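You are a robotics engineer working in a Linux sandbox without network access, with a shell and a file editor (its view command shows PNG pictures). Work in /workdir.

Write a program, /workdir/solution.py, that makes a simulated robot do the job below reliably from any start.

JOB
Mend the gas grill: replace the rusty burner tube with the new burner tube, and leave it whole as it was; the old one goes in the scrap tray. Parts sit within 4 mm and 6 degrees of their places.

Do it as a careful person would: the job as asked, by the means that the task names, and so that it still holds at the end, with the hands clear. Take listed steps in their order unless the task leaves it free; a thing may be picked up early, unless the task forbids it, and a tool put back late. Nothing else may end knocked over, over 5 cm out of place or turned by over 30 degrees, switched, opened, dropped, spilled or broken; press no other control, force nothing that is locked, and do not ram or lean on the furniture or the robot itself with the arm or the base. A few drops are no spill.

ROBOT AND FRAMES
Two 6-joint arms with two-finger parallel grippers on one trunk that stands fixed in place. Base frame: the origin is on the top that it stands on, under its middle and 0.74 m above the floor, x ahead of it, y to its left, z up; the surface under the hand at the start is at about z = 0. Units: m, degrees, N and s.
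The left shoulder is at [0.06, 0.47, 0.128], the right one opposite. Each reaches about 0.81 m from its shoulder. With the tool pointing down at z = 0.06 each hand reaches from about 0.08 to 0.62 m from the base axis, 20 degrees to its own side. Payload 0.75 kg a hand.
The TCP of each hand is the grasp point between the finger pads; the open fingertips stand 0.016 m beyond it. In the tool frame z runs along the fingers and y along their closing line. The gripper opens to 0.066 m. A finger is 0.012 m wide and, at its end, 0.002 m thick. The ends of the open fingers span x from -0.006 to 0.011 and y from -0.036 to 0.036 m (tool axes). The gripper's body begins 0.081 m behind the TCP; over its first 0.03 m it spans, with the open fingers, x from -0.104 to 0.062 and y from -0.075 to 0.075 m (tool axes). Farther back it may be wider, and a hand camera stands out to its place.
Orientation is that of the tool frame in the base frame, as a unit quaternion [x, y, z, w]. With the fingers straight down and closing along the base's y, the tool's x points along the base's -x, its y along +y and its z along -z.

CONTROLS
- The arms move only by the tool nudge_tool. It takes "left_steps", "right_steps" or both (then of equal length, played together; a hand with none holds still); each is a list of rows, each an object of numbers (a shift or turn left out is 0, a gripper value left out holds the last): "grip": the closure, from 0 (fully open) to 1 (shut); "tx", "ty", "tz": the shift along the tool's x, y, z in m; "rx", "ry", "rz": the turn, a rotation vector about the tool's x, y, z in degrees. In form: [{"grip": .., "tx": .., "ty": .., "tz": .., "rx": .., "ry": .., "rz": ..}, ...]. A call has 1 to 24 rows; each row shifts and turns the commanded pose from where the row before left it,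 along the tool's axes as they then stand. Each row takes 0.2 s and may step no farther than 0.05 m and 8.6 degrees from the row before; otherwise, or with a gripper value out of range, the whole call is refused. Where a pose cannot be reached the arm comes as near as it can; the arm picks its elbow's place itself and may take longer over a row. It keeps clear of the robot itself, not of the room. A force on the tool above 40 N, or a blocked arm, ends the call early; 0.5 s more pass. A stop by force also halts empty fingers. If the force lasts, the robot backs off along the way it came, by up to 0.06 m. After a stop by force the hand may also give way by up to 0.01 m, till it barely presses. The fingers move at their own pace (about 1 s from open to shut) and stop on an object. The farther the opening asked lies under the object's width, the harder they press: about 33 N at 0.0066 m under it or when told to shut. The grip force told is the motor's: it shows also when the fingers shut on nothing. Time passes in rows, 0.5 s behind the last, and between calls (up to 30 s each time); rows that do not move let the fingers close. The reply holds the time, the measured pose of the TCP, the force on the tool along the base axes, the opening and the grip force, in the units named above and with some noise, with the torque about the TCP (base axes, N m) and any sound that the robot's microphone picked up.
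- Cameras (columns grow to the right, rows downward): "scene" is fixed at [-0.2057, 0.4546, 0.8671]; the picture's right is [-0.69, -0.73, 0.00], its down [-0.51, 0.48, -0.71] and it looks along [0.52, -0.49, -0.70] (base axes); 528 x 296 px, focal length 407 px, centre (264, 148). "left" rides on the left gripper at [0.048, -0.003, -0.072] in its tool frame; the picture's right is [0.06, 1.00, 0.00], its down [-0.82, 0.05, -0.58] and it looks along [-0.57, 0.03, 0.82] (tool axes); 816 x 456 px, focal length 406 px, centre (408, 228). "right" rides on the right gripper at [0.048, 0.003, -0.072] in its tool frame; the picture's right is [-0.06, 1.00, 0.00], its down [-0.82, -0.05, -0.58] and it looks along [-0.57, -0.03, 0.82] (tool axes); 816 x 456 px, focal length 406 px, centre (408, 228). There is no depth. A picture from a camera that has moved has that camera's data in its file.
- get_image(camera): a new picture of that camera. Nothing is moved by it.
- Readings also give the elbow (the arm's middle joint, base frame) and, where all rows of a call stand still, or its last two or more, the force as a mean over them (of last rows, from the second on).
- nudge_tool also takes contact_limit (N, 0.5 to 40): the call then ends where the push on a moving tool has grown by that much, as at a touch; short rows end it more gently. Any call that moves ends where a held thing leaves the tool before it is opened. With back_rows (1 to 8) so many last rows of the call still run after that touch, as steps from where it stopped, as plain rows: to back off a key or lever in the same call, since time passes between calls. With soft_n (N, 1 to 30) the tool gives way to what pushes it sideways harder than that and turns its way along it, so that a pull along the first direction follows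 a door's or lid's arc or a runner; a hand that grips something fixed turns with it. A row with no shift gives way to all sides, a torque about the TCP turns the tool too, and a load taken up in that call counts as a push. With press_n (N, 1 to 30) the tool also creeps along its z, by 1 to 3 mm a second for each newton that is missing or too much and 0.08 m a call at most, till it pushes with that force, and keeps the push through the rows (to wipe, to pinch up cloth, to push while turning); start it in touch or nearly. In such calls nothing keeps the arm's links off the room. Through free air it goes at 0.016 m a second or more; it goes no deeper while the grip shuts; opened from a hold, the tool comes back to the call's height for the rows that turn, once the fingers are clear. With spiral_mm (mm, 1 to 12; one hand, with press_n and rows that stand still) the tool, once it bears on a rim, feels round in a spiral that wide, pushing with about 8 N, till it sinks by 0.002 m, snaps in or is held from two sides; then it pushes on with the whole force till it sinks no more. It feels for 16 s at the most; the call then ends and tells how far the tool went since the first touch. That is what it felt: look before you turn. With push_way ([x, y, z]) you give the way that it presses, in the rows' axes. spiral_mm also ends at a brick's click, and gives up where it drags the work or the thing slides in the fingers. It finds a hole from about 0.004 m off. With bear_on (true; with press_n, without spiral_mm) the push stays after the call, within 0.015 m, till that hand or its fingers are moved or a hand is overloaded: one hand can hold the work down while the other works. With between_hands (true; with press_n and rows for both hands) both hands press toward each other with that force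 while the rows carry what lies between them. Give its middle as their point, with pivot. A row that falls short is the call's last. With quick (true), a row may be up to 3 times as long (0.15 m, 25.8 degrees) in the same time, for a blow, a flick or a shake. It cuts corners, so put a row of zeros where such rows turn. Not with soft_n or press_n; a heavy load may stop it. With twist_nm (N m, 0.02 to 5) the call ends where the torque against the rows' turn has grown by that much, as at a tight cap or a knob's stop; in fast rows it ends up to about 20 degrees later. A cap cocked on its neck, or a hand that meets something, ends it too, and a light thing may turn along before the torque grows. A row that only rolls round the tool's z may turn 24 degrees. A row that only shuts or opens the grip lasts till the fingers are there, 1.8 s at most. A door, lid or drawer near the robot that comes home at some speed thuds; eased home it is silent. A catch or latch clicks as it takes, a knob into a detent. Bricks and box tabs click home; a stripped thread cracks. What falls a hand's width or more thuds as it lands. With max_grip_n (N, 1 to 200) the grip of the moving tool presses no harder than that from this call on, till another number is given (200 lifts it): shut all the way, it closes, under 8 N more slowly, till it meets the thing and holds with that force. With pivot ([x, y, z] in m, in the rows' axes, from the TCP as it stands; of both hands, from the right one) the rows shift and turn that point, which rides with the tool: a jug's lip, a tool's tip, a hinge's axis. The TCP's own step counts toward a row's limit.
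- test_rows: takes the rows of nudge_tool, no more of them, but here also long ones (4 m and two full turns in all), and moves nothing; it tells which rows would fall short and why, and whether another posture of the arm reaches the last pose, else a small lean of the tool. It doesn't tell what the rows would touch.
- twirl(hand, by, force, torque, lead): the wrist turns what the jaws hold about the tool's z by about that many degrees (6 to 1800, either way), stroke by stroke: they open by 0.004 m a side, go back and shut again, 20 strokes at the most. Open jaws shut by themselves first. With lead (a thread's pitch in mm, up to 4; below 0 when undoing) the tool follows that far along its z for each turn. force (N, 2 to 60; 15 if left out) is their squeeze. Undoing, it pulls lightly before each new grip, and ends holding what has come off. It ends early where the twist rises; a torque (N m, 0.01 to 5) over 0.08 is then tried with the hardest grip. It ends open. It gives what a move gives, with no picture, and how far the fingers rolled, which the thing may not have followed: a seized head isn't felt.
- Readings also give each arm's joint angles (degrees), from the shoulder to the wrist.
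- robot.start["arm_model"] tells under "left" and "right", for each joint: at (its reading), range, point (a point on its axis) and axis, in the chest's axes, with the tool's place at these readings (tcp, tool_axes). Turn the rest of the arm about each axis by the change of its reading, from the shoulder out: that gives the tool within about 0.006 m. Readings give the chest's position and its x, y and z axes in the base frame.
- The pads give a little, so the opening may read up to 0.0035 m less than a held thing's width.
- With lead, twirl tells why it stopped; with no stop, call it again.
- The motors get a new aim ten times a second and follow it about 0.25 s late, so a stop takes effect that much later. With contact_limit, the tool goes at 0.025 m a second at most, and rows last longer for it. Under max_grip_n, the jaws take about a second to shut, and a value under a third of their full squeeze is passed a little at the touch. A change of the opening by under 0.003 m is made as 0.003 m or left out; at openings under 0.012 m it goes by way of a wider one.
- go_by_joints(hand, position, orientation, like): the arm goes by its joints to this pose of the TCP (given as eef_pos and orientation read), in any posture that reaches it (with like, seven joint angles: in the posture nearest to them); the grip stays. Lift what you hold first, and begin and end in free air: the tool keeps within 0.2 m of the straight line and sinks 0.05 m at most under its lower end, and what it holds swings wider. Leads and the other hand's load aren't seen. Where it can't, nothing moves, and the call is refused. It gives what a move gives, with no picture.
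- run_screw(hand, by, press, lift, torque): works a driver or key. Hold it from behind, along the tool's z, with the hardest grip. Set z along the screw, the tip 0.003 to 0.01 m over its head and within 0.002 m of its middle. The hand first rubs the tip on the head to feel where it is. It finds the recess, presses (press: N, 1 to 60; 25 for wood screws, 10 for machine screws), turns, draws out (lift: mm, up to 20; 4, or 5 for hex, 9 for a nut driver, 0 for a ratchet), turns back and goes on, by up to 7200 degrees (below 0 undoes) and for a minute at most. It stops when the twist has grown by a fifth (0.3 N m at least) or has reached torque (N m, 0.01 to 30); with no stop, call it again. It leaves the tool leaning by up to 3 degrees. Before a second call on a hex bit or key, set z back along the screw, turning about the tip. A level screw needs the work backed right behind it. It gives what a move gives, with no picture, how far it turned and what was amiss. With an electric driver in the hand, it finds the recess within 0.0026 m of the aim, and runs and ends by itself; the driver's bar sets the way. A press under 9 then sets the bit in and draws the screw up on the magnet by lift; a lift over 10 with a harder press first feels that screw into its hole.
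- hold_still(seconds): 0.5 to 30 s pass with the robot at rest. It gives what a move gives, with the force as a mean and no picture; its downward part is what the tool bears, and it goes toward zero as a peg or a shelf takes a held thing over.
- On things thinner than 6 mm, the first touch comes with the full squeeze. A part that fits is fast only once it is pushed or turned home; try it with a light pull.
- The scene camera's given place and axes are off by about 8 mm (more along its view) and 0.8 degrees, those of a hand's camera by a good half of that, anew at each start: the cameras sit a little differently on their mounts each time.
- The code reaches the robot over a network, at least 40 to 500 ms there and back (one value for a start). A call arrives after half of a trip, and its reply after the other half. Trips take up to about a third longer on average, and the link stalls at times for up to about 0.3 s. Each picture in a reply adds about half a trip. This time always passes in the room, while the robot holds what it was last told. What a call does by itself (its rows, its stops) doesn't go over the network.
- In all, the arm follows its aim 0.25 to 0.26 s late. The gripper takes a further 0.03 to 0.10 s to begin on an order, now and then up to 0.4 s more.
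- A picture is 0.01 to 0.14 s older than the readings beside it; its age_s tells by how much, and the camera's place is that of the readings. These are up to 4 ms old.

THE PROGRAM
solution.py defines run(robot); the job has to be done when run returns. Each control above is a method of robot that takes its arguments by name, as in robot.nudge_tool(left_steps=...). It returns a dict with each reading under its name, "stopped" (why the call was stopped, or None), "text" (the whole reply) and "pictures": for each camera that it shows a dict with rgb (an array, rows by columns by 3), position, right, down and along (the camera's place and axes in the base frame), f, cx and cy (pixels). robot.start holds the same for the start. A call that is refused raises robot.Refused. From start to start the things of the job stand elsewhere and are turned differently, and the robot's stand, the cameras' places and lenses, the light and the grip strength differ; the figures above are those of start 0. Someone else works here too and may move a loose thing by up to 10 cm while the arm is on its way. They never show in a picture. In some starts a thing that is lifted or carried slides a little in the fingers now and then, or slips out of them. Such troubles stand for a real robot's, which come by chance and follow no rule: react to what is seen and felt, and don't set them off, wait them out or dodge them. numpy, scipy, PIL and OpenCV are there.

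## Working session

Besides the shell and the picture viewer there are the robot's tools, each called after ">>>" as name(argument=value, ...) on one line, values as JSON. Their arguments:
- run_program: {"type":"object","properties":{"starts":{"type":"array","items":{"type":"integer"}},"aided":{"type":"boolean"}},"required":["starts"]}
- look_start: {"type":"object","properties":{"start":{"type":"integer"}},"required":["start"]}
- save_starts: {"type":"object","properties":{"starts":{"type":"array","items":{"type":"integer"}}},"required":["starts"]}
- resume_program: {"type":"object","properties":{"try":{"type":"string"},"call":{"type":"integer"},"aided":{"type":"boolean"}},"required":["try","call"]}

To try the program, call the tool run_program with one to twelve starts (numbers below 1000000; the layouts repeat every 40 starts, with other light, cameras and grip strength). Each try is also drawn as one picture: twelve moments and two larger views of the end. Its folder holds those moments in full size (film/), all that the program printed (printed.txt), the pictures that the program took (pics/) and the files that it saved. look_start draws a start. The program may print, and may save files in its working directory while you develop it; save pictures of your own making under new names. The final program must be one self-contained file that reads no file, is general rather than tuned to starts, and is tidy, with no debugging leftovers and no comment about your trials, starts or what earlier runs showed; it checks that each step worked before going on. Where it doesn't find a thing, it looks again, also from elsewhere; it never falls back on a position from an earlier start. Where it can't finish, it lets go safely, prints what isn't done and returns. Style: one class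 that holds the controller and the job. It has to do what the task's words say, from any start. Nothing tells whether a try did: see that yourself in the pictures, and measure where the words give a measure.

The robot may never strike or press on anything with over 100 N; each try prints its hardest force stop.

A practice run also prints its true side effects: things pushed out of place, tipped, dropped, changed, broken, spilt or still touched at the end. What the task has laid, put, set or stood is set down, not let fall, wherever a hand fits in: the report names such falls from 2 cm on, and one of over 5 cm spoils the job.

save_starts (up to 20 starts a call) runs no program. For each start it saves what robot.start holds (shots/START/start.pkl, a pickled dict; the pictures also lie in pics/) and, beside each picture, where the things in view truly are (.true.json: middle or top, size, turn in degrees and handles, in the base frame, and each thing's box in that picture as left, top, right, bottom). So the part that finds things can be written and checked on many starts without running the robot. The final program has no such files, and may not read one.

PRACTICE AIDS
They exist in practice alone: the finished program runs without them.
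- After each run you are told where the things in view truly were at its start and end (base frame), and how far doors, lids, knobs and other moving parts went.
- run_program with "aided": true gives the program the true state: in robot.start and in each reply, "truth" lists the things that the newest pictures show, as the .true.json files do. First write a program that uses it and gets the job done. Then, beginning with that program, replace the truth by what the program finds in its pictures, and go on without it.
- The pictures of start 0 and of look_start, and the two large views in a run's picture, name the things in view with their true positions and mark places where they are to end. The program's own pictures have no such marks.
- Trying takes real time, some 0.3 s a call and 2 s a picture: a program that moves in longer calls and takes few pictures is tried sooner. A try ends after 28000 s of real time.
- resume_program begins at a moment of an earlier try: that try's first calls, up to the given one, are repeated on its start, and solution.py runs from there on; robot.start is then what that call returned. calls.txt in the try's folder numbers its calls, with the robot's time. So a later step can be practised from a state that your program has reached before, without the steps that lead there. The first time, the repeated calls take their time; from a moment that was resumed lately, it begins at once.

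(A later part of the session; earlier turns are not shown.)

```bash
cd /workdir && cat src/25_plan.py src/30_control.py
```

```text
# ---------------------------------------------------------------- planning

LONGEST_REACH = 0.599
WIDEST_WAIST = 75.7
CARRY_HEIGHT = 0.146
STRAIGHT_RISE = 0.03
LEANS = (0, 4, 8, 12, 16, 20)
IMPOSSIBLE = 30
HANDOVER_COST = 2.5
MOST_SKEW = 6
SEAT, TABLE, TRAY, ASIDE = "seat", "table", "tray", "aside"
MAP_CENTRE, MAP_HALF, MAP_CELL = np.array([0.3, 0.0]), 0.8, 0.005
MAP_SHAPE = (2 * round(MAP_HALF / MAP_CELL) + 1,) * 2
MAP_LEVELS = (0.034, 0.114, 0.134)
WORKSPACE = (shift(0.4), (0.45, 0.67, 1))


def wrist_of(arm, tools):
    return tools[..., :3, 3] - WRIST_TO_TCP * tools[..., :3, 2] - arm.shoulder


def spare_swing(arm, wrist):
    """How far the arm may still swing toward the trunk."""
    bearing = np.degrees(np.arctan2(wrist[..., 1], wrist[..., 0]))
    return WIDEST_WAIST + arm.side * (bearing + arm.offset[0])


def within_reach(arm, pose):
    """The pose, shifted on its level as far as the arm's length and the trunk demand."""
    wrist = wrist_of(arm, pose)
    radius = np.sqrt(max(LONGEST_REACH ** 2 - wrist[2] ** 2, 0.01))
    back = turn("z", arm.side * max(-spare_swing(arm, wrist), 0))[:2, :2]
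    return shift(*back @ wrist[:2] * min(radius / norm(wrist[:2]), 1) - wrist[:2]) @ pose


def polar(arm, point):
    """Bearing and level distance of a point from a shoulder."""
    x, y = np.asarray(point)[:2] - arm.shoulder[:2]
    return np.degrees(np.arctan2(y, x)), np.hypot(x, y)


def arc(arm, start, goal):
    """Poses that swing round the shoulder, drawing in and rising early, reaching out late."""
    q0, q1 = inverse(arm, start), inverse(arm, goal)
    spin = (q0[0] - q1[0]) + (q1[5] - q0[5])
    rest = goal[:3, :3] @ start[:3, :3].T @ turn("z", -spin)[:3, :3]
    spin += np.degrees(np.arctan2(rest[1, 0] - rest[0, 1], rest[0, 0] + rest[1, 1]))
    lean = to_vector(inv(turn("z", spin) @ start) @ goal)[3:]
    (b0, r0), (b1, r1) = polar(arm, start[:3, 3]), polar(arm, goal[:3, 3])
    z0, z1 = start[2, 3], goal[2, 3]
    inner, upper = min(r0, r1, 0.55 - 0.003 * min(abs(b1 - b0), 50)), max(z0, z1)
    length = np.radians(abs(b1 - b0)) * inner + 1.5 * (r0 + r1 - 2 * inner + abs(z1 - z0))
    count = 2 + int(max(length / 0.022, (abs(spin) + np.degrees(norm(lean))) / 4.2))
    poses = []
    for t in np.sin(np.arange(1, count) / count * np.pi / 2) ** 2:
        early, late = (1 - t) ** 3, t ** 3
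        pose = turn("z", t * spin) @ start @ from_vector(np.r_[0, 0, 0, t * lean])
        pose[:3, 3] = (flat(*arm.shoulder[:2], b0 + t * (b1 - b0))
                       @ shift(inner + early * (r0 - inner) + late * (r1 - inner), 0,
                               upper + early * (z0 - upper) + late * (z1 - upper)))[:3, 3]
        poses.append(within_reach(arm, pose))
    return np.array(poses + [goal])


def lifted(arm, part, poses, lean, rise=None):
    """The part on its way up from poses, by default at the height where it is carried.

    Once free of its seat it moves midway between the walls and leans, so that the wrist comes
    nearer to the shoulder.
    """
    top = np.maximum(CARRY_HEIGHT - poses[..., 2, 3], STRAIGHT_RISE + 0.01)
    rise = top if rise is None else np.minimum(rise, top)
    away = np.einsum("...i,...ij->...j", poses[..., :2, 3] - arm.shoulder[:2], poses[..., :2, :2])
    angle = lean * np.clip((rise - STRAIGHT_RISE) / (top - STRAIGHT_RISE), 0, 1) / norm(away, axis=-1)
    pitch, roll = np.clip(angle * away[..., 1], -10, 10), -angle * away[..., 0]
    dip = np.radians(part.size[1] * np.abs(pitch) + part.size[0] * np.abs(roll))
    middle = shift(0, np.interp(rise - STRAIGHT_RISE, (0, 0.02), (0, -part.offcentre)), part.size[2] / 2)
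    return (shift(z=rise + dip) @ poses @ middle @ turn("x", pitch) @ turn("y", roll)
            @ shift(z=-part.size[2] / 2))


def stretch(arm, tools):
    """A cost that rises as the arm straightens or nears the trunk, and steeply where it cannot go."""
    wrist = wrist_of(arm, tools)
    reach, spare = norm(wrist, axis=-1), spare_swing(arm, wrist)
    return (np.maximum(10 * reach - 5, 0) ** 2 + 3000 * np.maximum(reach - LONGEST_REACH, 0)
            + np.maximum(1 - spare / 3, 0) / 2 + 30 * np.maximum(-spare, 0))


def lift_costs(arm, part, poses, grasps):
    """For each lean, pose and grasp, what it costs to lift the part."""
    return np.array([stretch(arm, lifted(arm, part, poses, lean)[..., None, :, :] @ grasps) + lean / 25
                     for lean in LEANS])


def gripper_points(spread):
    """Points on the fingers, the camera and the underside of the gripper, in the tool's frame."""
    half = [(0.003, spread / 2 + 0.002, 0.016), (0.01, spread / 2 + 0.015, -0.015),
            (0, spread / 2 + 0.042, -0.05), (0.07, 0.022, -0.062), (0.062, 0.02, -0.081),
            (-0.104, 0.02, -0.081)] + [(x, 0.075, -0.077) for x in (-0.104, -0.05, 0.005, 0.062)]
    return np.vstack([half, np.array(half) * (1, -1, 1)])


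def map_cells(points):
    cells = np.round((points[..., :2] - MAP_CENTRE + MAP_HALF) / MAP_CELL).astype(np.int32)
    return np.clip(cells, 0, MAP_SHAPE[0] - 1)


def footprints(boxes, above=0.0):
    """A map of the table that is 1 under the boxes that stand taller than above."""
    covered = np.zeros(MAP_SHAPE, np.uint8)
    for pose, size in boxes:
        corners = apply(pose, box_corners(size))
        if corners[:, 2].max() > above:
            cv2.fillConvexPoly(covered, cv2.convexHull(map_cells(corners)), 1)
    return covered


def bare_table(views, boxes):
    """A map of the table between the boxes, and beyond them where a view shows its plain colour."""
    between = np.zeros(MAP_SHAPE, np.uint8)
    corners = [apply(pose, box_corners(np.add(size, 0.02))) for pose, size in boxes]
    cv2.fillConvexPoly(between, cv2.convexHull(map_cells(np.vstack(corners))), 1)
    x, y = np.meshgrid(*(np.linspace(c - MAP_HALF, c + MAP_HALF, MAP_SHAPE[0]) for c in MAP_CENTRE))
    bare, square = between.copy(), np.ones((5, 5))
    for view in views:
        for points in corners[len(ROBOT_BOXES):]:
            hide(view, points)
        rgb, shown = top_view(view, MAP_CENTRE, MAP_HALF, 0, MAP_CELL)
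        r, g, b = np.moveaxis(np.log(cv2.medianBlur(rgb, 3) + 8.0), -1, 0)
        colour = np.dstack([g / 0.45, (r - g) / 0.05, (b - g) / 0.05])
        shown &= np.hypot(x - view.pose[0, 3], y - view.pose[1, 3]) < 0.5
        surely = shown & ((between > 0) | (np.hypot(x - view.pose[0, 3], y - view.pose[1, 3]) < 0.2))
        if surely.sum() > 200:
            plain = shown & (np.abs(colour - np.median(colour[surely], axis=0)).max(-1) < 1)
            bare |= cv2.morphologyEx(plain.astype(np.uint8), cv2.MORPH_OPEN, square)
    bare = cv2.erode(cv2.morphologyEx(bare, cv2.MORPH_CLOSE, square), np.ones((9, 9)))
    return (bare | between) & footprints([WORKSPACE]) > 0


def crowding_map(boxes, bare):
    """For each level over the table, what it costs to be near the boxes or off the bare table."""
    doubtful = cv2.GaussianBlur(1 - bare.astype(np.float32), (0, 0), 0.015 / MAP_CELL)
    layers = []
    for level, weight in zip((0,) + MAP_LEVELS, (4, 2, 2, 1.5)):
        room = cv2.distanceTransform(1 - footprints(boxes, level), cv2.DIST_L2, 5) * MAP_CELL
        layers.append(np.interp(room, (0, 0.005, 0.012, 0.025, 0.05), (30, 6, 1.5, 0.4, 0))
                      + weight * doubtful ** 2)
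    return np.array(layers)


def crowding(costs, points):
    cells = map_cells(points)
    met = costs[np.searchsorted(MAP_LEVELS, points[..., 2]), cells[..., 1], cells[..., 0]]
    return met.max(-1) + met.mean(-1)


def effort(arm, part, poses, grasps, costs):
    """For each pose and grasp, what it costs to take or set the part there.

    costs is a crowding map, or None within the grill.
    """
    tools = poses[:, None] @ grasps
    q = inverse(arm, tools)
    beyond = np.maximum(JOINT_LOW + 8 - q, q - JOINT_HIGH + 8).clip(0)
    beyond[..., 2] *= q[..., 2] > 90
    total = (stretch(arm, raised(tools, STRAIGHT_RISE)) + beyond.sum(-1) + (q[..., 5] / 250) ** 2
             + lift_costs(arm, part, poses, grasps).min(0))
    if costs is None:
        return total + stretch(arm, tools)
    return total + crowding(costs, apply(tools, gripper_points(part.spread)))


def table_spots(part, arms, costs, count):
    """Roomy places for the part on the table that all these arms may reach, and their costs."""
    x, y = (a.ravel() for a in np.meshgrid(np.arange(0, 0.7, 0.015), np.arange(-0.7, 0.7, 0.015)))
    wrists = [wrist_of(arm, shift(x, y)) for arm in arms]
    radii = np.array([norm(wrist[:, :2], axis=1) for wrist in wrists])
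    spare = np.array([spare_swing(arm, wrist) for arm, wrist in zip(arms, wrists)])
    remote = (np.maximum(10 * radii - 5, 0) ** 2 + np.maximum(-spare / 6, 0) ** 2).sum(0)
    near = (radii.min(0) > 0.25) & (remote < 5)
    poses = (shift(x[near], y[near])[:, None] @ turn("z", np.arange(0, 360, 15))).reshape(-1, 4, 4)
    crowded = crowding(costs, apply(poses, part.outline))
    luck = 2.5 * np.random.default_rng(0).random(len(poses))
    best = np.argsort(crowded + remote[near].repeat(24) + luck)[:count]
    return poses[best], crowded[best]


def over(container, size, pose):
    """Whether the middle of a thing lies within the outline of a container."""
    return bool((np.abs((inv(container) @ pose)[:2, 3]) < size[:2]).all())


def best_lean(arm, part, pose, grasp):
    return LEANS[lift_costs(arm, part, pose, grasp[None]).argmin()]


def cheapest(arm, part, poses, grasps, total, costs, place):
    """Of the moves with the least total, the best one when its way through the air counts too."""
    ways = []
    for index in np.argsort(total, axis=None)[:120:8]:
        i, j = np.unravel_index(index, total.shape)
        if ways and total[i, j] > min(way.cost for way in ways):
            break
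        path = arc(arm, *(lifted(arm, part, pose, best_lean(arm, part, pose, grasps[j])) @ grasps[j]
                          for pose in (part.pose, poses[i])))
        points = np.vstack([gripper_points(part.width), apply(inv(grasps[j]), part.outline)])
        ways.append(SimpleNamespace(cost=total[i, j] + crowding(costs, apply(path, points)).max(),
                                    arm=arm, grasp=grasps[j], goal=poses[i], place=place))
    return min(ways, key=lambda way: way.cost)


# ---------------------------------------------------------------- the controller and the job

GRILL_VIEWS = ((0.30, 0, 5), (0.24, 60, 0), (0.25, -60, 0), (0.22, 0, 22),
               (0.27, 30, 10), (0.27, -30, 10), (0.22, 0, 0))
ROW_KEYS = ("tx", "ty", "tz", "rx", "ry", "rz")


class Lost(Exception):
    """The part is no longer in the fingers."""


class Stuck(Exception):
    """The job cannot go on."""


class GrillRepair:
    """Drives both arms through the repair, guided by the cameras."""

    def __init__(self, robot):
        self.robot = robot
        self.reply = robot.start
        self.fresh = True
        self.arms = self.left, self.right = make_arm("left"), make_arm("right")
        for arm in self.arms:
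            camera = make_view(robot.start["pictures"][arm.name]).pose
            arm.eye = arm.stated_eye = inv(read_pose(robot.start, arm)) @ camera
        self.grill, self.grill_seen = None, True
        self.bare = np.zeros(MAP_SHAPE, bool)
        self.tray = make_tray()
        self.grate, self.shield = make_grate(), make_shield()
        self.old, self.new = make_tube("rusty tube", RUST), make_tube("new tube", STEEL)
        self.parts = [self.grate, self.shield, self.old, self.new]
        self.todo = [(self.grate, TABLE), (self.shield, TABLE), (self.old, TRAY), (self.new, SEAT),
                     (self.shield, SEAT), (self.grate, SEAT)]

    # ------------------------------------------------------------ moving

    def joints(self, arm):
        """The joints' readings; those of the right arm count in mirror image."""
        angles = np.array(self.reply[arm.name + "_joint angles"])[[0, 1, 3, 4, 5, 6]]
        return angles * (arm.side, 1, 1, arm.side, 1, arm.side)

    def tool(self, arm):
        """Where the TCP truly is."""
        return forward(arm, inverse(arm, read_pose(self.reply, arm)) + arm.offset)

    def opening(self, arm):
        return self.reply[arm.name + "_opening"]

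    def take_in(self, reply):
        """Keep a reply; what a joint has moved by is no longer lead of its command."""
        before = [self.joints(arm) for arm in self.arms]
        self.reply, self.fresh = reply, True
        for arm, angles in zip(self.arms, before):
            arm.lead -= self.joints(arm) - angles

    def refresh(self):
        if not self.fresh:
            self.take_in(self.robot.hold_still(seconds=0.5))

    def follow(self, arm, poses, touching=False):
        """Lead the TCP through true poses; return whether the move ran to its end.

        Friction makes each joint trail its command by its play, so the command leads by as
        much. Lead and play are estimated from the free moves.
        """
        self.refresh()
        start = self.joints(arm)
        aims, side, mark = [start + arm.lead], np.zeros(6), start
        for q in inverse(arm, np.array(poses)) - arm.offset:
            moves = np.abs(q - mark) > 0.07
            side, mark = np.where(moves, np.sign(q - mark), side), np.where(moves, q, mark)
            aims.append(q + np.where(side, side * arm.play, 0.7 * np.clip(arm.lead, -arm.play, arm.play)))
        commanded = list(forward(arm, np.array(aims + aims[-1:])))
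        rows = []
        for a, b in zip(commanded, commanded[1:]):
            v = to_vector(inv(a) @ b)
            parts = 1 + int(max(norm(v[:3]) / 0.045, norm(v[3:]) / 0.14))
            steps = [from_vector(v * k / parts) for k in range(parts + 1)]
            for c, d in zip(steps, steps[1:]):
                v = to_vector(inv(c) @ d)
                rows.append(dict(zip(ROW_KEYS, np.r_[v[:3], np.degrees(v[3:])].tolist())))
        arm.lead = aims[-1] - start
        for batch in np.array_split(rows, 1 + (len(rows) - 1) // 24):
            self.take_in(self.robot.nudge_tool(**{arm.name + "_steps": list(batch)}))
            if self.reply["stopped"] or "short" in self.reply["text"]:
                arm.lead[:] = 0
                arm.doubt[:, 0, 0] = 1
                return False
        if not touching:
            self.learn_play(arm, side, self.joints(arm) - start)
        return True

    @staticmethod
    def learn_play(arm, side, travelled):
        """A Kalman step for each joint: one that has been moving leads by just its play."""
        for j, doubt in enumerate(arm.doubt):
            doubt += np.diag([0.03 ** 2 + (0.02 * np.abs(travelled).max()) ** 2, 0.01 ** 2])
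            if side[j] * travelled[j] > 0.15 or side[j] * arm.lead[j] > arm.play[j]:
                slope = np.array([1, -side[j]])
                gain = doubt @ slope / (slope @ doubt @ slope + 0.15 ** 2)
                change = gain * (arm.lead[j] - side[j] * arm.play[j])
                arm.lead[j] -= change[0]
                arm.play[j] = np.clip(arm.play[j] - change[1], 0.4 * USUAL_PLAY[j], 1.6 * USUAL_PLAY[j])
                doubt -= np.outer(gain, slope @ doubt)

    def glide(self, arm, goal, step=0.004, touching=False):
        """Go to goal in a straight line."""
        self.refresh()
        start = self.tool(arm)
        v = to_vector(inv(start) @ goal)
        count = 2 + int(max(norm(v[:3]) / step, np.degrees(norm(v[3:])) / 3))
        return self.follow(arm, [start @ from_vector(v * k / count) for k in range(1, count + 1)],
                           touching)

    def settle(self, arm, goal, level=0.0007, height=0.0015):
        """Glide to goal and correct until the TCP is within the given distances of it."""
        for _ in range(6):
            if not self.glide(arm, goal):
                return False
            miss = self.tool(arm)[:3, 3] - goal[:3, 3]
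            if norm(miss[:2]) < level and abs(miss[2]) < height and gap(self.tool(arm), goal)[1] < 0.5:
                break
        return True

    def swing(self, arm, goal):
        self.refresh()
        return self.follow(arm, arc(arm, self.tool(arm), goal))

    def set_opening(self, arm, opening):
        row = {"grip": float(np.clip(1 - opening / FULL_OPENING, 0, 1))}
        self.take_in(self.robot.nudge_tool(**{arm.name + "_steps": [row]}))

    def fold(self, arm, bearing=0.0, pitch=0.0):
        """Draw the arm in, high over the table; bearing counts toward the other arm."""
        goal = (flat(*arm.shoulder[:2], -bearing * arm.side)
                @ shift(0.22, 0, 0.29) @ pointing_down(0, pitch))
        distance, angle = gap(self.tool(arm), goal)
        if distance > 0.03 or angle > 8:
            self.swing(arm, goal)

    def make_room(self, arm):
        self.fold(self.right if arm is self.left else self.left)

    def nearer_arm(self, y):
        return self.left if y > 0 else self.right

    # ------------------------------------------------------------ looking

    def picture(self, camera):
        self.fresh = False
        return make_view(self.robot.get_image(camera=camera)["pictures"][camera])

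    def look(self, arm):
        """A new view from a hand, with the camera's true pose and the fingers marked as hidden."""
        view = self.picture(arm.name)
        view.arm, view.joints = arm, inverse(arm, view.pose @ inv(arm.stated_eye))
        self.place_view(view)
        hide_fingers(view, self.opening(arm))
        return view

    def look_at(self, arm, target, height, around=0.0, pitch=0.0):
        self.make_room(arm)
        self.swing(arm, self.viewpoint(arm, np.array(target), height, around, pitch))
        return self.look(arm)

    @staticmethod
    def place_view(view):
        view.tool = forward(view.arm, view.joints + view.arm.offset)
        view.pose = view.tool @ view.arm.eye

    @staticmethod
    def viewpoint(arm, target, height, around, pitch):
        """A TCP pose at the given height whose camera has the target before it."""
        ahead = (height + 0.072 - target[2]) * np.tan(np.radians(27 + pitch)) - 0.048
        bearing, radius = polar(arm, target)
        place = flat(*target[:2], bearing + around) @ shift(-min(ahead, radius - 0.2), 0, height)
        for _ in range(3):
            x, y = target[:2] - place[:2, 3]
            facing = np.degrees(np.arctan2(y, x)) if ahead < radius - 0.2 else bearing + around
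            place = within_reach(arm, shift(*place[:3, 3]) @ pointing_down(facing, pitch))
        return place

    # ------------------------------------------------------------ calibrating

    def find_own_fingers(self, arm):
        """Learn from the outline of its fingers how a camera sits on the hand."""
        for bearing, pitch in ((0, -12), (25, -12), (-20, -12), (50, -12), (0, 5)):
            self.fold(arm, bearing, pitch)
            view = self.look(arm)
            view.hidden[:] = 0
            result = best_fit(view, finger_edges(self.opening(arm)), view.tool, view.pose,
                              (0.004, 0.004, 0.005, 0.4, 0.4, 0.4), (30, 15, 8, 4, 3), 12)
            if result.share > 0.7:
                arm.eye = inv(result.pose) @ view.pose
                return
        raise Stuck(f"the {arm.name} camera does not make out its own fingers")

    def spy_grill(self):
        """A rough place of the grill, from the scene camera or else from a hand's."""
        view = self.picture("scene")
        poses = scan(view, WHOLE_GRILL[::3], 0, np.array([0.35, 0.0]), 0.4, np.arange(-180, 0, 3), 4,
                     cell=0.004, slack=0)
        result = max((fit(view, WHOLE_GRILL, p, p, (0.01, 0.01, 0.008, 0.8, 0.8, 3), (3, 2, 2))
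                      for p in poses), key=lambda r: r.merit)
        if result.share > 0.3:
            return flattened(result.pose)
        for y in (0.1, -0.1, 0.35, -0.35):
            view = self.look_at(self.nearer_arm(y), (0.35, y, RIM[2]), 0.3)
            pose = sight_grill(view, WHOLE_GRILL, flat(0.35, y, -90))
            if pose is not None:
                return flattened(pose)
        raise Stuck("the grill is nowhere to be seen")

    def solve_calibration(self, sightings, eyes):
        """Fit the joints' offsets, the cameras' mounts and the grill's place to the sightings."""
        scale = np.r_[[0.001] * 3, np.radians([0.25] * 3)]
        mount = np.r_[[0.0007] * 3, np.radians([0.25] * 3)]

        def misses(v):
            grill = flat(*v[24:])
            return np.array([
                to_vector(inv(grill @ inv(seen)) @ forward(arm, q + v[12 * i:12 * i + 6])
                          @ eyes[i] @ from_vector(v[12 * i + 6:12 * i + 12] * mount)) / scale
                for arm, q, seen in sightings for i in [int(arm is self.right)]])

        prior = np.tile([1 / 3] * 6 + [1] * 6, 2)
        v = least_squares(lambda v: np.r_[misses(v).ravel(), v[:24] * prior],
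                          np.r_[np.zeros(24), self.grill[:2, 3], yaw_of(self.grill)]).x
        for arm, eye, values in zip(self.arms, eyes, v[:24].reshape(2, 12)):
            arm.offset, arm.eye = values[:6], eye @ from_vector(values[6:] * mount)
        self.grill = flat(*v[24:])

    def calibrate(self):
        """Look at the grill from several sides with each hand, to learn the joints' errors."""
        for arm in self.arms:
            self.find_own_fingers(arm)
        eyes = [arm.eye for arm in self.arms]
        self.grill = self.spy_grill()
        views, sightings = [], []
        for arm in self.arms:
            count = 0
            for height, around, pitch in GRILL_VIEWS:
                view = self.look_at(arm, raised(self.grill, RIM[2])[:3, 3], height, around, pitch)
                pose = sight_grill(view, WHOLE_GRILL, self.grill)
                if pose is not None:
                    self.grill = self.grill if views else flattened(pose)
                    views.append(view)
                    sightings.append((arm, view.joints, inv(view.pose) @ pose))
                    self.solve_calibration(sightings, eyes)
                    count += 1
                if count == 4:
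                    break
            if count < 2:
                raise Stuck(f"the {arm.name} camera does not make out the grill")
        for view in views:
            self.place_view(view)
        return views
```

```bash
cd /workdir && cat src/35_find.py src/40_choose.py src/45_job.py src/50_run.py
```

```text
    # ------------------------------------------------------------ finding things

    def survey(self, views):
        """Find the rusty side of the grill, the tray, the new tube and the bare table."""
        rust = [sum(rustiness(view, self.grill @ turn("z", yaw) @ self.old.seat).sum() for view in views)
                for yaw in (0, 180)]
        if max(rust) < 2 * min(rust) + 20:
            raise Stuck("no burner tube stands out as the rusty one")
        self.grill = self.grill @ turn("z", 180 * np.argmax(rust))
        for part in (self.grate, self.shield, self.old):
            part.pose, part.seen = self.grill @ part.seat, True
        around = []
        for arm in reversed(self.arms):
            self.make_room(arm)
            for bearing in (65, 25, -15):
                self.fold(arm, bearing, 6)
                around.append(self.look(arm))
        for thing in (self.tray, self.new):
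            if not any(self.recognise(view, thing, (view.tool @ shift(-0.13, 0, 0.29))[:3, 3], 0.3)
                       for view in around):
                self.search(thing)
        self.bare = bare_table(views + around, self.boxes())

    def in_grill(self, pose):
        return over(self.grill, RIM, pose)

    def looks_right(self, view, thing, result):
        """Whether a fit is good, and shows that very thing rather than its like."""
        if result.share < (0.42 if expected(thing, result.pose) else 0.6) or result.hits < 38:
            return False
        if thing is self.tray:
            return share_of(yellowness(view, result.pose)) > 0.5
        if over(self.grill @ shift(x=-HALF_PITCH), (0.01, 0.12), result.pose):
            return False
        if thing is self.old or thing is self.new:
            return (len(colours_at(view, apply(result.pose, TUBE_ENDS))) > 0
                    and (share_of(rustiness(view, result.pose)) > 0.4) == (thing is self.old))
        return True

    def recognise(self, view, thing, centre, half):
        """Find a thing in a view, up to half from centre; keep its pose and tell if it was there."""
        beside = SimpleNamespace(**{**vars(view), "hidden": view.hidden.copy()})
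        hide(beside, apply(self.grill, box_corners(GRILL_BOXES[0])))
        poses, levels = [] if thing.pose is None else [thing.pose], [0]
        if thing is not self.tray and norm(centre[:2] - self.grill[:2, 3]) < 0.25:
            poses += list(self.grill @ thing.seat @ turn("z", (0, 180)))
            levels += [thing.seat[2, 3], RIM[2]]
        for z in levels:
            poses += guess_poses(view if z else beside, thing, z, centre, half)
            results = [track(view if self.in_grill(pose) else beside, thing, pose, pose,
                             (0.003, 0.003, 0.003, 1.5, 2, 1.5)) for pose in poses]
            poses, results = [], [result for result in results if self.looks_right(view, thing, result)]
            thing.seen = bool(results)
            if thing.seen:
                pose = max(results, key=lambda r: r.merit + 8 * expected(thing, r.pose)).pose
                thing.pose = pose if thing.pose is None else alike(thing, pose, thing.pose)
                break
        return thing.seen

    def search(self, thing):
        """Look for a thing where it was last, round about there, and then all over the table."""
        places = [(x, y, 0) for y, x in product((-0.15, -0.4, 0.15, 0.4), (0.4, 0.2))]
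        if thing.pose is not None:
            x, y = thing.pose[:2, 3]
            places = [(x, y, 0), (x, y, 55), (x, y, -55)] + places
        for x, y, around in places:
            target = np.array([x, y, 0.1 * self.in_grill(shift(x, y))])
            if self.recognise(self.look_at(self.nearer_arm(y), target, 0.24, around), thing, target, 0.2):
                return
        raise Stuck(f"the {thing.name} is nowhere to be seen")

    def search_grill(self):
        """Look whether the grill has been shifted; what lies in it has gone along."""
        for height, around, pitch in GRILL_VIEWS:
            view = self.look_at(self.nearer_arm(self.grill[1, 3]), raised(self.grill, RIM[2])[:3, 3],
                                height, around, pitch)
            pose = sight_grill(view, OTHER_HALF, self.grill)
            if pose is not None:
                pose = flattened(pose @ shift(z=RIM[2]))
                if np.greater(gap(pose, self.grill), (0.003, 0.7)).any():
                    for part in self.parts:
                        if self.in_grill(part.pose):
                            part.pose = pose @ inv(self.grill) @ part.pose
                    self.grill = pose
                self.grill_seen = True
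                return
        raise Stuck("the grill is no longer to be seen")

    def grill_stays(self, view):
        """Whether what shows of the grill past a held part is where it should be."""
        result = best_fit(view, OTHER_HALF, self.grill, raised(self.grill, RIM[2]),
                          (0.002, 0.002, 0.002, 0.4, 0.4, 0.5), reaches_for(view, view.tool, 0.004), 5)
        return result.share > 0.2

    def tray_stays(self, view):
        """Whether what shows of the tray past a held part is where it should be."""
        pose = self.tray.pose
        result = track(view, self.tray, pose, pose, (0.003, 0.003, 0.002, 1, 1, 1.5))
        return result.share > 0.4 and (~yellowness(view, result.pose)).sum() < 8

    def see_in_hand(self, part):
        """Measure how the part lies in the fingers; return the view, with the part as hidden."""
        view = self.look(part.way.arm)
        pose = track_in_hand(view, part)
        part.seen = pose is not None
        if part.seen:
            hold(part, inv(view.tool) @ pose)
        part.pose = view.tool @ part.held
        for solid in part.solids:
            hide(view, apply(part.pose, solid))
        return view

    # ------------------------------------------------------------ choosing a way

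    def boxes(self, *leave_out, fittings=True):
        """What stands on the table, each thing as poses and sizes of boxes."""
        things = [thing for thing in self.parts + [self.tray]
                  if thing.pose is not None and not any(thing is other for other in leave_out)]
        return (ROBOT_BOXES + [(self.grill, size) for size in GRILL_BOXES[:None if fittings else 1]]
                + [(thing.pose, thing.size) for thing in things])

    def surroundings(self, part, pose):
        """The crowding map for a hand that works on the part at pose; None within the grill."""
        if self.in_grill(pose):
            return None
        in_tray = over(self.tray.pose, self.tray.size, pose)
        return crowding_map(self.boxes(part, self.tray if in_tray else None), self.bare)

    def efforts(self, arm, part, poses):
        """For poses that lie near each other and all grasps, what it costs to take or set the part."""
        costs = self.surroundings(part, poses[0])
        total = effort(arm, part, poses, part.grasps, costs)
        if costs is None:
            return total + IMPOSSIBLE * ~part.narrow
        cells = map_cells(apply(poses, part.outline))
        roofed = footprints([(self.grill, size) for size in GRILL_BOXES])[cells[..., 1], cells[..., 0]]
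        return total + IMPOSSIBLE * roofed.any(-1)[:, None]

    def parking(self, arm, part, costs, count):
        """Places on the table and their costs; those ahead of the shoulder are out of the way."""
        poses, crowded = table_spots(part, [arm], costs, count)
        x, y = (poses[:, :2, 3] - arm.shoulder[:2]).T
        return poses, crowded + 4 * np.maximum(np.abs(y) - 0.05, 0) + 3 * np.maximum(x - 0.3, 0)

    def goals(self, arm, part, place, costs):
        """Poses that put the part in its place, and their costs for each grasp."""
        if place == TABLE:
            poses, extra = self.parking(arm, part, costs, 1000)
            return poses, effort(arm, part, poses, part.grasps, costs) + extra[:, None]
        if place == SEAT:
            poses = (self.grill @ part.seat)[None]
            return poses, self.efforts(arm, part, poses)
        x, askew, yaw = np.array(list(product((-0.02, 0, 0.02), (-6, 0, 6), (0, 180)))).T
        poses = flattened(self.tray.pose) @ shift(x, 0, 0.004) @ turn("z", askew + yaw)
        return poses, self.efforts(arm, part, poses) + ((x / 0.02) ** 2 + (askew / 8) ** 2)[:, None]

    def plan(self, part, place):
        """The next move of the part: straight to its place, or to where it can be taken anew."""
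        costs = crowding_map(self.boxes(part), self.bare)
        takes, sets, ways = {}, {}, []
        for arm in self.arms:
            takes[arm.name] = (self.efforts(arm, part, part.pose[None])[0] + part.awkward
                               + part.shunned[arm.name])
            poses, sets[arm.name] = self.goals(arm, part, place, costs)
            ways.append(cheapest(arm, part, poses, part.grasps, takes[arm.name] + sets[arm.name],
                                 costs, place))
        easiest = min(take.min() for take in takes.values())
        if easiest > 4 and abs(part.pose[2, 3]) < 0.01 and not self.lies_at(part, TRAY):
            drag = self.plan_drag(part)
            if drag.cost + HANDOVER_COST < easiest:
                return drag
        for first, second in product(self.arms, self.arms):
            onward = sets[second.name].min(0) + part.awkward + part.shunned[second.name] + HANDOVER_COST
            if takes[first.name].min() + onward.min() + 1 < min(way.cost for way in ways):
                poses, extra = table_spots(part, (first, second), costs, 1500)
                extra += (effort(second, part, poses, part.grasps, costs) + onward).min(1)
                total = (takes[first.name] + effort(first, part, poses, part.grasps, costs)
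                         + extra[:, None])
                ways.append(cheapest(first, part, poses, part.grasps, total, costs, TABLE))
        return min(ways, key=lambda way: way.cost)

    def plan_drag(self, part):
        """A grasp anywhere on the part, to slide it over the table to where it can be lifted."""
        costs = crowding_map(self.boxes(part), self.bare)
        x, y = np.array([(x, y) for x, y in product(np.arange(-5, 6) * 0.02, repeat=2)
                         if 0.01 < np.hypot(x, y) < 0.11]).T
        poses = shift(x, y) @ part.pose
        extra = np.min([effort(arm, part, poses, part.grasps, costs) + part.awkward
                        + part.shunned[arm.name] for arm in self.arms], axis=(0, 2))
        extra += (crowding(costs, apply(poses, part.outline)) + 10 * np.hypot(x, y)
                  + crowding(crowding_map(self.boxes(part, fittings=False), self.bare),
                             apply(shift(x / 2, y / 2) @ part.pose, part.outline)) / 4)
        awkward = np.resize(part.awkward, len(part.drags)) / 2 + 10 * norm(part.drags[:, :2, 3], axis=1)
        ways = []
        for arm in self.arms:
            total = effort(arm, part, np.array([part.pose, *poses]), part.drags, costs)
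            total = (total[0] + total[1:]) / 2 + awkward + extra[:, None]
            i, j = np.unravel_index(total.argmin(), total.shape)
            ways.append(SimpleNamespace(cost=total[i, j], arm=arm, grasp=part.drags[j], goal=poses[i],
                                        place=ASIDE))
        return min(ways, key=lambda way: way.cost)

    def plan_retreat(self, part):
        """A way to the table for a part that is in the hand already."""
        arm, grasps = part.way.arm, part.way.grasp[None]
        costs = crowding_map(self.boxes(part), self.bare)
        poses, extra = self.parking(arm, part, costs, 20000)
        total = effort(arm, part, poses, grasps, costs) + extra[:, None]
        return cheapest(arm, part, poses, grasps, total, costs, TABLE)

    @staticmethod
    def shun(part):
        """Make the grasp that has failed, and those like it, dearer for that arm."""
        part.shunned[part.way.arm.name] += [2.0 * (gap(grasp, part.way.grasp)[1] < 10)
                                            for grasp in part.grasps]


    # ------------------------------------------------------------ taking a part

    @staticmethod
    def shaft(part, pose, grasp, start=None, end=None):
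        """TCP poses that move the part from start to end above pose; None is the carrying height."""
        top = max(CARRY_HEIGHT - pose[2, 3], STRAIGHT_RISE + 0.01)
        start, end = (top if rise is None else rise for rise in (start, end))
        steps = np.sin(np.linspace(0, np.pi / 2, 4 + int(abs(end - start) / 0.007))[1:]) ** 2
        lean = best_lean(part.way.arm, part, pose, grasp)
        return lifted(part.way.arm, part, pose, lean, start + steps * (end - start)) @ grasp

    def above(self, part, pose, grasp):
        return self.shaft(part, pose, grasp)[-1]

    def withdraw(self, part):
        """Stop pressing, open the fingers just clear of the part and draw them up."""
        arm = part.way.arm
        self.refresh()
        self.glide(arm, self.tool(arm), touching=True)
        self.set_opening(arm, part.spread)
        part.held = None
        self.follow(arm, self.shaft(part, part.pose, inv(part.pose) @ self.tool(arm), 0))
        self.set_opening(arm, FULL_OPENING)

    def still_there(self, part):
        """Look whether the part lies about where the hand expects it."""
        before = part.pose
        if (self.recognise(self.look(part.way.arm), part, before[:3, 3], 0.12)
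                and np.less(gap(before, part.pose), (0.013, 8)).all()):
            return True
        self.grill_seen &= not self.in_grill(before)
        return False

    def grip(self, part):
        """From just over the part, bring the fingers round it and shut them; tell if they hold it."""
        arm, grasp = part.way.arm, part.way.grasp
        if not (self.settle(arm, raised(part.pose, STRAIGHT_RISE - 0.005) @ grasp, 0.0015, 0.004)
                and self.settle(arm, part.pose @ grasp, 0.001, 0.0012)
                and gap(self.tool(arm), part.pose @ grasp)[0] < 0.004):
            return False
        hold(part, inv(self.tool(arm)) @ part.pose)
        self.set_opening(arm, 0)
        return abs(self.opening(arm) - part.width) < 0.004

    def take(self, part):
        """Go to the part, looking at it from high and from low, and grip it; tell if that worked."""
        arm, grasp = part.way.arm, part.way.grasp
        self.make_room(arm)
        if not self.swing(arm, self.above(part, part.pose, grasp)):
            self.shun(part)
            return False
        if not self.still_there(part):
            return False
        self.set_opening(arm, part.spread)
        way_up = self.shaft(part, part.pose, grasp, STRAIGHT_RISE)
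        if not self.follow(arm, self.shaft(part, part.pose, grasp, None, STRAIGHT_RISE)):
            self.shun(part)
        elif not self.still_there(part):
            self.follow(arm, way_up)
            self.set_opening(arm, FULL_OPENING)
            return False
        elif self.grip(part):
            part.lay = part.pose
            return True
        else:
            self.shun(part)
        self.withdraw(part)
        return False

    def lift(self, part):
        """Raise the gripped part to the carrying height. Where it first sat is its seat."""
        self.see_in_hand(part)
        part.lay = part.pose
        if part.untouched and sits(part, self.grill @ part.seat, 0.004, 0.0055):
            for user in (self.old, self.new) if part is self.old else (part,):
                user.seat = inv(self.grill) @ part.lay
        part.untouched = False
        self.carry(part, self.shaft(part, part.lay, inv(part.held), 0))
        self.see_in_hand(part)
        self.settle(part.way.arm, self.above(part, part.lay, part.aloft), 0.003, 0.003)
        self.check_hold(part)

    def check_hold(self, part):
        if self.opening(part.way.arm) < 0.7 * part.width or "left the tool" in str(self.reply["stopped"]):
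            raise Lost

    def carry(self, part, poses, touching=False):
        arrived = self.follow(part.way.arm, poses, touching)
        self.check_hold(part)
        return arrived

    # ------------------------------------------------------------ putting a part down

    def drag(self, part):
        arm = part.way.arm
        self.glide(arm, raised(part.way.goal, 0.001) @ part.grasp, touching=True)
        part.pose = self.tool(arm) @ part.held

    def bring_over(self, part, goal):
        """Swing the held part over goal; return whether it got there."""
        arm = part.way.arm
        self.refresh()
        return any(self.carry(part, arc(arm, self.tool(arm), self.above(part, goal, part.aloft)))
                   for _ in range(2))

    def set_down(self, part, goal):
        """Lower the part onto the table or into the tray; return whether it got there."""
        arm = part.way.arm
        if not self.carry(part, self.shaft(part, goal, part.aloft, None, 0.015)):
            return False
        self.see_in_hand(part)
        self.glide(arm, raised(goal, -0.001) @ part.grasp, 0.003, touching=True)
        part.pose = self.tool(arm) @ inv(part.grasp)
        return part.pose[2, 3] < goal[2, 3] + 0.012

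    def tip_in(self, part, goal):
        """Dip a corner of the grate into its pocket, feel for the two walls there and lay it flat."""
        arm = part.way.arm
        side = np.sign((inv(goal) @ shift(*arm.shoulder))[:2, 3])
        corner, push = shift(*side * part.size[:2]), np.full(2, -0.004)

        def tipped(tip, rise):
            return (goal @ shift(*side * push, rise) @ corner @ turn("y", 5.5 * tip * side[0])
                    @ turn("x", -3 * tip * side[1]) @ inv(corner) @ part.grasp)

        if not (self.settle(arm, tipped(1, part.entry), 0.001, 0.002)
                and self.settle(arm, tipped(1, 0.003), 0.0012, 0.0012)):
            return False
        for axis, farthest in enumerate((0.009, 0.007)):
            for push[axis] in np.arange(0, farthest, 0.002):
                self.carry(part, [tipped(1, 0.003)], True)
                lag = side[axis] * goal[:3, axis] @ (tipped(1, 0.003) - self.tool(arm))[:3, 3]
                if lag > 0.0022:
                    break
            push[axis] -= lag - 0.001
        self.carry(part, [tipped(tip, 0.004 * tip - 0.001) for tip in np.linspace(1, 0, 8)], True)
        part.pose = self.tool(arm) @ part.held
        return part.pose[2, 3] < goal[2, 3] + 0.015

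    def fit_in(self, part, goal):
        """Lower the part onto its supports, feeling round for them; return whether it sits."""
        arm = part.way.arm
        circle = [shift(0.003 * np.cos(a), 0.003 * np.sin(a)) for a in np.linspace(0, 4 * np.pi, 19)]
        for x, y in ((0, 0), (0, 0.002), (0, -0.002), (0.002, 0), (-0.002, 0)):
            if not self.settle(arm, goal @ shift(x, y, part.entry) @ part.grasp, 0.0007, 0.002):
                break
            self.glide(arm, goal @ shift(x, y, -0.003) @ part.grasp, 0.002, touching=True)
            if self.feels_seated(part, goal):
                return True
            self.carry(part, raised(goal, -0.004) @ np.array(circle + [shift()] * 2) @ part.grasp, True)
            if self.feels_seated(part, goal):
                return True
            self.glide(arm, raised(self.tool(arm), STRAIGHT_RISE))
            if not self.well_held(part):
                break
        self.check_hold(part)
        return False

    def feels_seated(self, part, goal):
        self.check_hold(part)
        self.see_in_hand(part)
        return part.seen and sits(part, goal, 0.0055, 0.004)

    def well_held(self, part):
        self.check_hold(part)
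        self.see_in_hand(part)
        return part.seen and part.skew < MOST_SKEW

    def seat(self, part, goal):
        """From above its seat, lower the part into it; return whether it may be let go."""
        self.settle(part.way.arm, self.above(part, goal, part.aloft), 0.001, 0.003)
        return (self.carry(part, self.shaft(part, goal, part.aloft, None, STRAIGHT_RISE))
                and self.well_held(part)
                and (self.tip_in if part is self.grate else self.fit_in)(part, goal))

    def lay_down(self, part):
        """From above the goal of its way, lower the part to it; return whether it rests there."""
        view, goal = self.see_in_hand(part), part.way.goal
        if part.way.place == SEAT:
            self.grill_seen = self.grill_stays(view) and part.skew < MOST_SKEW and self.seat(part, goal)
            return self.grill_seen
        if part.way.place == TRAY:
            self.tray.seen = self.tray_stays(view) and self.set_down(part, goal)
            return self.tray.seen
        return self.set_down(part, goal)

    def put(self, part):
        """Carry the held part to the goal of its way and set it there, or else on the table."""
        for _ in range(4):
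            if self.bring_over(part, part.way.goal) and self.lay_down(part):
                return
            if part.way.place == TABLE:
                self.bare &= footprints([(part.way.goal, part.size)]) == 0
            self.shun(part)
            part.pose = self.tool(part.way.arm) @ inv(part.grasp)
            if part.pose[2, 3] < CARRY_HEIGHT - 0.01:
                self.carry(part, self.shaft(part, part.pose, part.grasp, 0))
            part.way = self.plan_retreat(part)
        raise Stuck(f"the {part.name} cannot be set down")

    # ------------------------------------------------------------ the job

    def lies_at(self, part, place):
        if place == SEAT:
            return sits(part, self.grill @ part.seat, 0.0035, 0.0055)
        if place == TRAY:
            return all(over(self.tray.pose, self.tray.size, shift(*corner))
                       for corner in apply(part.pose, part.corners)) and part.pose[2, 3] < 0.012
        return part.pose[2, 3] < 0.02 and not self.in_grill(part.pose)

    def move(self, part):
        """Take the part along its way, and look where it has got to."""
        arm = part.way.arm
        if not self.take(part):
            return
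        try:
            if part.way.place == ASIDE:
                self.drag(part)
            else:
                self.lift(part)
                self.put(part)
            self.withdraw(part)
        except Lost:
            part.pose = self.tool(arm) @ inv(part.grasp)
            self.withdraw(part)
            if norm(part.pose[:2, 3] - part.lay[:2, 3]) < 0.03:
                part.pose = part.lay
        self.recognise(self.look(arm), part, part.pose[:3, 3], 0.12)
        self.tray.seen &= not over(self.tray.pose, self.tray.size, part.pose)

    def bring(self, part, place):
        """Move a part until it is seen to lie in its place."""
        for _ in range(14):
            if not self.grill_seen:
                self.search_grill()
            for thing in (self.tray, part):
                if not thing.seen:
                    self.search(thing)
            if self.lies_at(part, place):
                return
            part.way = self.plan(part, place)
            if part.way.cost > IMPOSSIBLE:
                raise Stuck(f"no arm can bring the {part.name} to the {place}")
            self.move(part)
        raise Stuck(f"the {part.name} does not get to the {place}")

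    def mend(self):
        for arm in self.arms:
            self.fold(arm)
        self.survey(self.calibrate())
        while self.todo:
            part, place = self.todo[0]
            if place == TRAY and self.in_grill(part.pose) and self.plan(part, TRAY).cost > 7:
                # The way to the tray is cramped; there is more room once the new tube is in.
                self.todo[:2] = (part, TABLE), self.todo[1], (part, TRAY)
            else:
                self.bring(part, place)
                self.todo.pop(0)

    def stand_clear(self):
        """Put back what a hand still holds, and draw both arms in."""
        for part in self.parts:
            if part.held is not None:
                with suppress(Lost):
                    self.bring_over(part, part.lay)
                    self.set_down(part, part.lay)
                self.withdraw(part)
        for arm in self.arms:
            self.fold(arm)
def run(robot):
    job = GrillRepair(robot)
    try:
        job.mend()
    except (Stuck, robot.Refused, np.linalg.LinAlgError) as trouble:
        print(f"Stopped: {trouble}.")
        print("Not done:", ", ".join(f"{part.name} to the {place}" for part, place in job.todo))
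    job.stand_clear()
```

```bash
cd /workdir && cat dev/devtail.py dev/w.sh dev/sv.py; ls runs | tail -30
```

```text
import pickle as _pk, time as _tm, traceback as _tb, sys as _sys
np.set_printoptions(suppress=True,linewidth=220,precision=1)
LOG=[]; STATE={}; TXT=[]; NOTES=[]
def out(*a): TXT.append(' '.join(str(x) for x in a))
_fit=fit
def fit(view,model,pose,frame,sigma,reaches,start=np.zeros(6)):
    r=_fit(view,model,pose,frame,sigma,reaches,start)
    if hasattr(view,'rec'):
        k=len(model); old=view.rec['fits'].get(k)
        if old is None or r.merit>old['merit']: view.rec['fits'][k]=dict(model=model.astype(np.float32),pose=r.pose,merit=r.merit,share=r.share,hits=r.hits)
    return r
class Spy:
    def __init__(s,robot): s.r=robot; s.start=robot.start; s.Refused=robot.Refused; s.n=0; s.truth=None; s.t=0
    def __getattr__(s,name):
        def call(**kw):
            s.n+=1; r=getattr(s.r,name)(**kw)
            if name=='get_image': s.truth=r.get('truth')
            else:
                s.t=r.get('t')
                x=[l for l in r['text'].split('\n') if not l.startswith(('t:','left_','right_','chest','left joints','right joints','stops so far'))]
                if x or r['stopped']: out('   !',s.n,name,r['stopped'],x); NOTES.append('!%d:%s'%(s.n,(r['stopped'] or x[0])[:24]))
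            return r
        return call
def dif(A,B):
    v=to_vector(inv(A)@B); return np.r_[v[:3]*1e3,np.degrees(v[3:])]
def xyz(T): return '(%.3f %.3f %.3f yaw %.0f tilt %.1f)'%(*T[:3,3],yaw_of(T),tilt_of(T))
def gname(g):
    return '(%+.0f p%.0f r%.0f y%.0f)'%(np.degrees(np.arctan2(-g[1,0],-g[0,0])),np.degrees(np.arcsin(-g[2,0])),np.degrees(np.arcsin(g[2,1])),1e3*(g@shift(z=0.008))[1,3])
NAMES={'grate':'grill grate','heat shield':'heat shield','rusty tube':'rusty burner tube','new tube':'burner tube','scrap tray':'scrap tray'}
class Dev(GrillRepair):
    def say(s,*a): out(f'[{s.robot.n} v{len(LOG)-1}]',*a)
    def note(s,t): NOTES.append(f'{s.robot.n}:{t}')
    def true(s,p):
        ts=[t for t in s.robot.truth or [] if t['name']==NAMES[p.name] and 'centre' in t]
        if not ts or p.pose is None: return ''
        c=(p.pose@[0,0,p.size[2]/2,1])[:3]; t=min(ts,key=lambda t:norm(c-t['centre']))
        return 'TRUE err %s yaw %.0f tilt %s'%((c-t['centre'])*1e3,(yaw_of(p.pose)-t['yaw']+90)%180-90,t.get('tilt'))
    def fits(s): return ' '.join('%.2f/%.0f'%(f['share'],f['hits']) for k,f in LOG[-1]['fits'].items() if k!=48)
    def picture(self,camera):
        v=super().picture(camera)
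        v.rec=dict(n=self.robot.n,cam=camera,pose=v.pose,tool=None,joints=None,f=v.f,centre=v.centre,fits={},truth=self.robot.truth,op=self.reply.get(camera+'_opening',0),t=self.robot.t)
        LOG.append(v.rec); return v
    def place_view(s,v):
        super().place_view(v)
        v.rec.update(pose=v.pose,tool=v.tool,joints=v.joints)
    def survey(s,v):
        s.say('calibrated',xyz(s.grill),s.left.offset,s.right.offset)
        super().survey(v); STATE.update(bare=s.bare.copy(),grill=s.grill,tray=s.tray.pose,new=s.new.pose,arms=s.arms)
    def plan(s,p,pl,*a,**k):
        w=super().plan(p,pl,*a,**k); s.say('PLAN',p.name,pl,'->',w.place,w.arm.name,'%.1f'%w.cost,gname(w.grasp),xyz(w.goal)); return w
    def recognise(s,v,p,*a,**k):
        old=p.pose; r=super().recognise(v,p,*a,**k)
        s.say('recognise',p.name,r,s.fits(),xyz(p.pose) if r else '',dif(old,p.pose) if r and old is not None else '',s.true(p) if r else '')
        if not r and old is not None: s.note('unseen '+p.name[:3])
        return r
    def see_in_hand(s,p,*a,**k):
        old=p.held; h=p.way.arm; v=super().see_in_hand(p,*a,**k)
        s.say(' in hand',s.fits(),'op %.4f'%s.opening(h),'slide',dif(old,p.held),'skew %.1f'%p.skew,'at',dif(s.grill@p.seat,alike(p,p.pose,s.grill@p.seat)) if over(s.grill,RIM,p.pose) else xyz(p.pose),'F',np.array(s.reply[h.name+'_ft_force']),s.true(p))
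        if not p.seen: s.note('blind '+p.name[:3])
        return v
    def grill_stays(s,v,*a,**k):
        g=super().grill_stays(v,*a,**k); f=LOG[-1]['fits'].get(len(OTHER_HALF)); s.say(' grill_stays',g,s.fits(),dif(s.grill@shift(0.084,0,0.12),f['pose']@shift(0.084,0,0.12)))
        if not g: s.note('grill?')
        return g
    def search_grill(s):
        old=s.grill; super().search_grill(); s.say('search_grill',s.fits(),dif(old,s.grill),dif(old,LOG[-1]['fits'][len(OTHER_HALF)]['pose']))
    def tray_stays(s,v,*a,**k):
        g=super().tray_stays(v,*a,**k); s.say(' tray_stays',g,s.fits(),'%.2f'%share_of(yellowness(v,s.tray.pose)))
        if not g: s.note('tray?')
        return g
    def follow(s,h,poses,touching=False):
        r=super().follow(h,poses,touching)
        if touching: R=s.grill[:3,:3].T; s.say('  touch miss(grill axes)',R@(s.tool(h)[:3,3]-poses[-1][:3,3])*1e3,np.degrees(R@Rotation.from_matrix(s.tool(h)[:3,:3]@poses[-1][:3,:3].T).as_rotvec()),'F',R@np.array(s.reply[h.name+'_ft_force']))
        return r
    def lies_at(s,p,pl,*a,**k):
        r=super().lies_at(p,pl,*a,**k); s.say('lies_at',p.name,pl,r,dif(s.grill@p.seat,alike(p,p.pose,s.grill@p.seat)) if pl==SEAT and s.in_grill(p.pose) else ''); return r
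    def drag(s,p):
        s.note('drag '+p.name[:3]); super().drag(p); s.say('drag',xyz(p.pose))
    def plan_retreat(s,p):
        w=super().plan_retreat(p); s.note('retreat '+p.name[:3]); s.say('RETREAT',p.name,'%.1f'%w.cost,xyz(w.goal)); return w
    def still_there(s,p):
        r=super().still_there(p)
        if not r and p.seen: s.note('moved '+p.name[:3])
        return r
    def grip(s,p):
        r=super().grip(p); s.say('grip',r,s.fits(),'op %.4f'%s.opening(p.way.arm))
        if not r: s.note('nogrip '+p.name[:3])
        return r
    def tip_in(s,*a):
        s.say('tip_in'); s.note('tip'); return super().tip_in(*a)
    def seat(s,p,*a,**k):
        r=super().seat(p,*a,**k); s.say('seat',r)
        if not r: s.note('noseat '+p.name[:3])
        return r
    def settle(s,h,g,*a,**k):
        n=s.robot.n; r=super().settle(h,g,*a,**k); s.say('  settle',s.robot.n-n,(s.tool(h)[:3,3]-g[:3,3])*1e3,'%.2f'%gap(s.tool(h),g)[1]); return r
def run(robot):
    x=Dev(Spy(robot)); t0=_tm.time()
    try: x.mend(); end='DONE'
    except Exception as e: out(_tb.format_exc()); end='FAIL '+repr(e)
    try: x.stand_clear()
    except Exception as e: out(_tb.format_exc()); end+=' FAIL2 '+repr(e)
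    line=f"{end} calls {x.robot.n} views {len(LOG)} t {x.robot.t} real {_tm.time()-t0:.0f} cpu {_tm.process_time():.0f} | "+', '.join(NOTES)
    out(line); print(line[:600]); open('log.txt','w').write('\n'.join(TXT)+'\n')
    _pk.dump(LOG,open('log.pkl','wb')); _pk.dump(STATE,open('state.pkl','wb'))
# w.sh run from to
awk -v a=$2 -v b=$3 '{ if (match($0,/^\[[0-9]+/)) n=substr($0,2,RLENGTH-1)+0; else if ($1=="!") n=$2+0; if (n>=a && n<=b) print }' /workdir/runs/$1/log.txt | grep -v "lies_at .* False" | sed 's/; the commanded pose.*//; s/  */ /g' | cut -c1-${4:-200}
# usage: sv.py cols scale [m] [n] run:idx[,idx] ...
from nv import *
cols=int(sys.argv[1]); k=float(sys.argv[2]); ims=[]; cs=[(0,255,0),(255,0,255),(0,255,255),(255,128,0)]
for a in sys.argv[3:]:
    if ':' not in a: continue
    run,idx=a.split(':'); V=views(run)
    for i in map(int,idx.split(',')):
        v=full(V[i]); im=draw(v,[] if 'n' in sys.argv else [(f['model'],f['pose'],cs[j%4]) for j,f in enumerate(v.fits.values())],k,0.85,mask='m' in sys.argv)
        cv2.putText(im,f"{i} n{v.n} "+' '.join('%.2f'%f['share'] for f in v.fits.values()),(3,14),0,0.45,(255,255,0),1); ims.append(im)
mont(ims,cols)
019_start69
019_start72
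019_start74
020_start100
020_start103
020_start104
020_start84
020_start86
020_start88
020_start91
020_start92
020_start94
020_start95
020_start96
020_start99
021_start106
021_start107
021_start108
021_start109
021_start110
021_start111
021_start113
021_start115
021_start116
021_start117
021_start118
021_start119
022_start111
023_start111
024_start111
```

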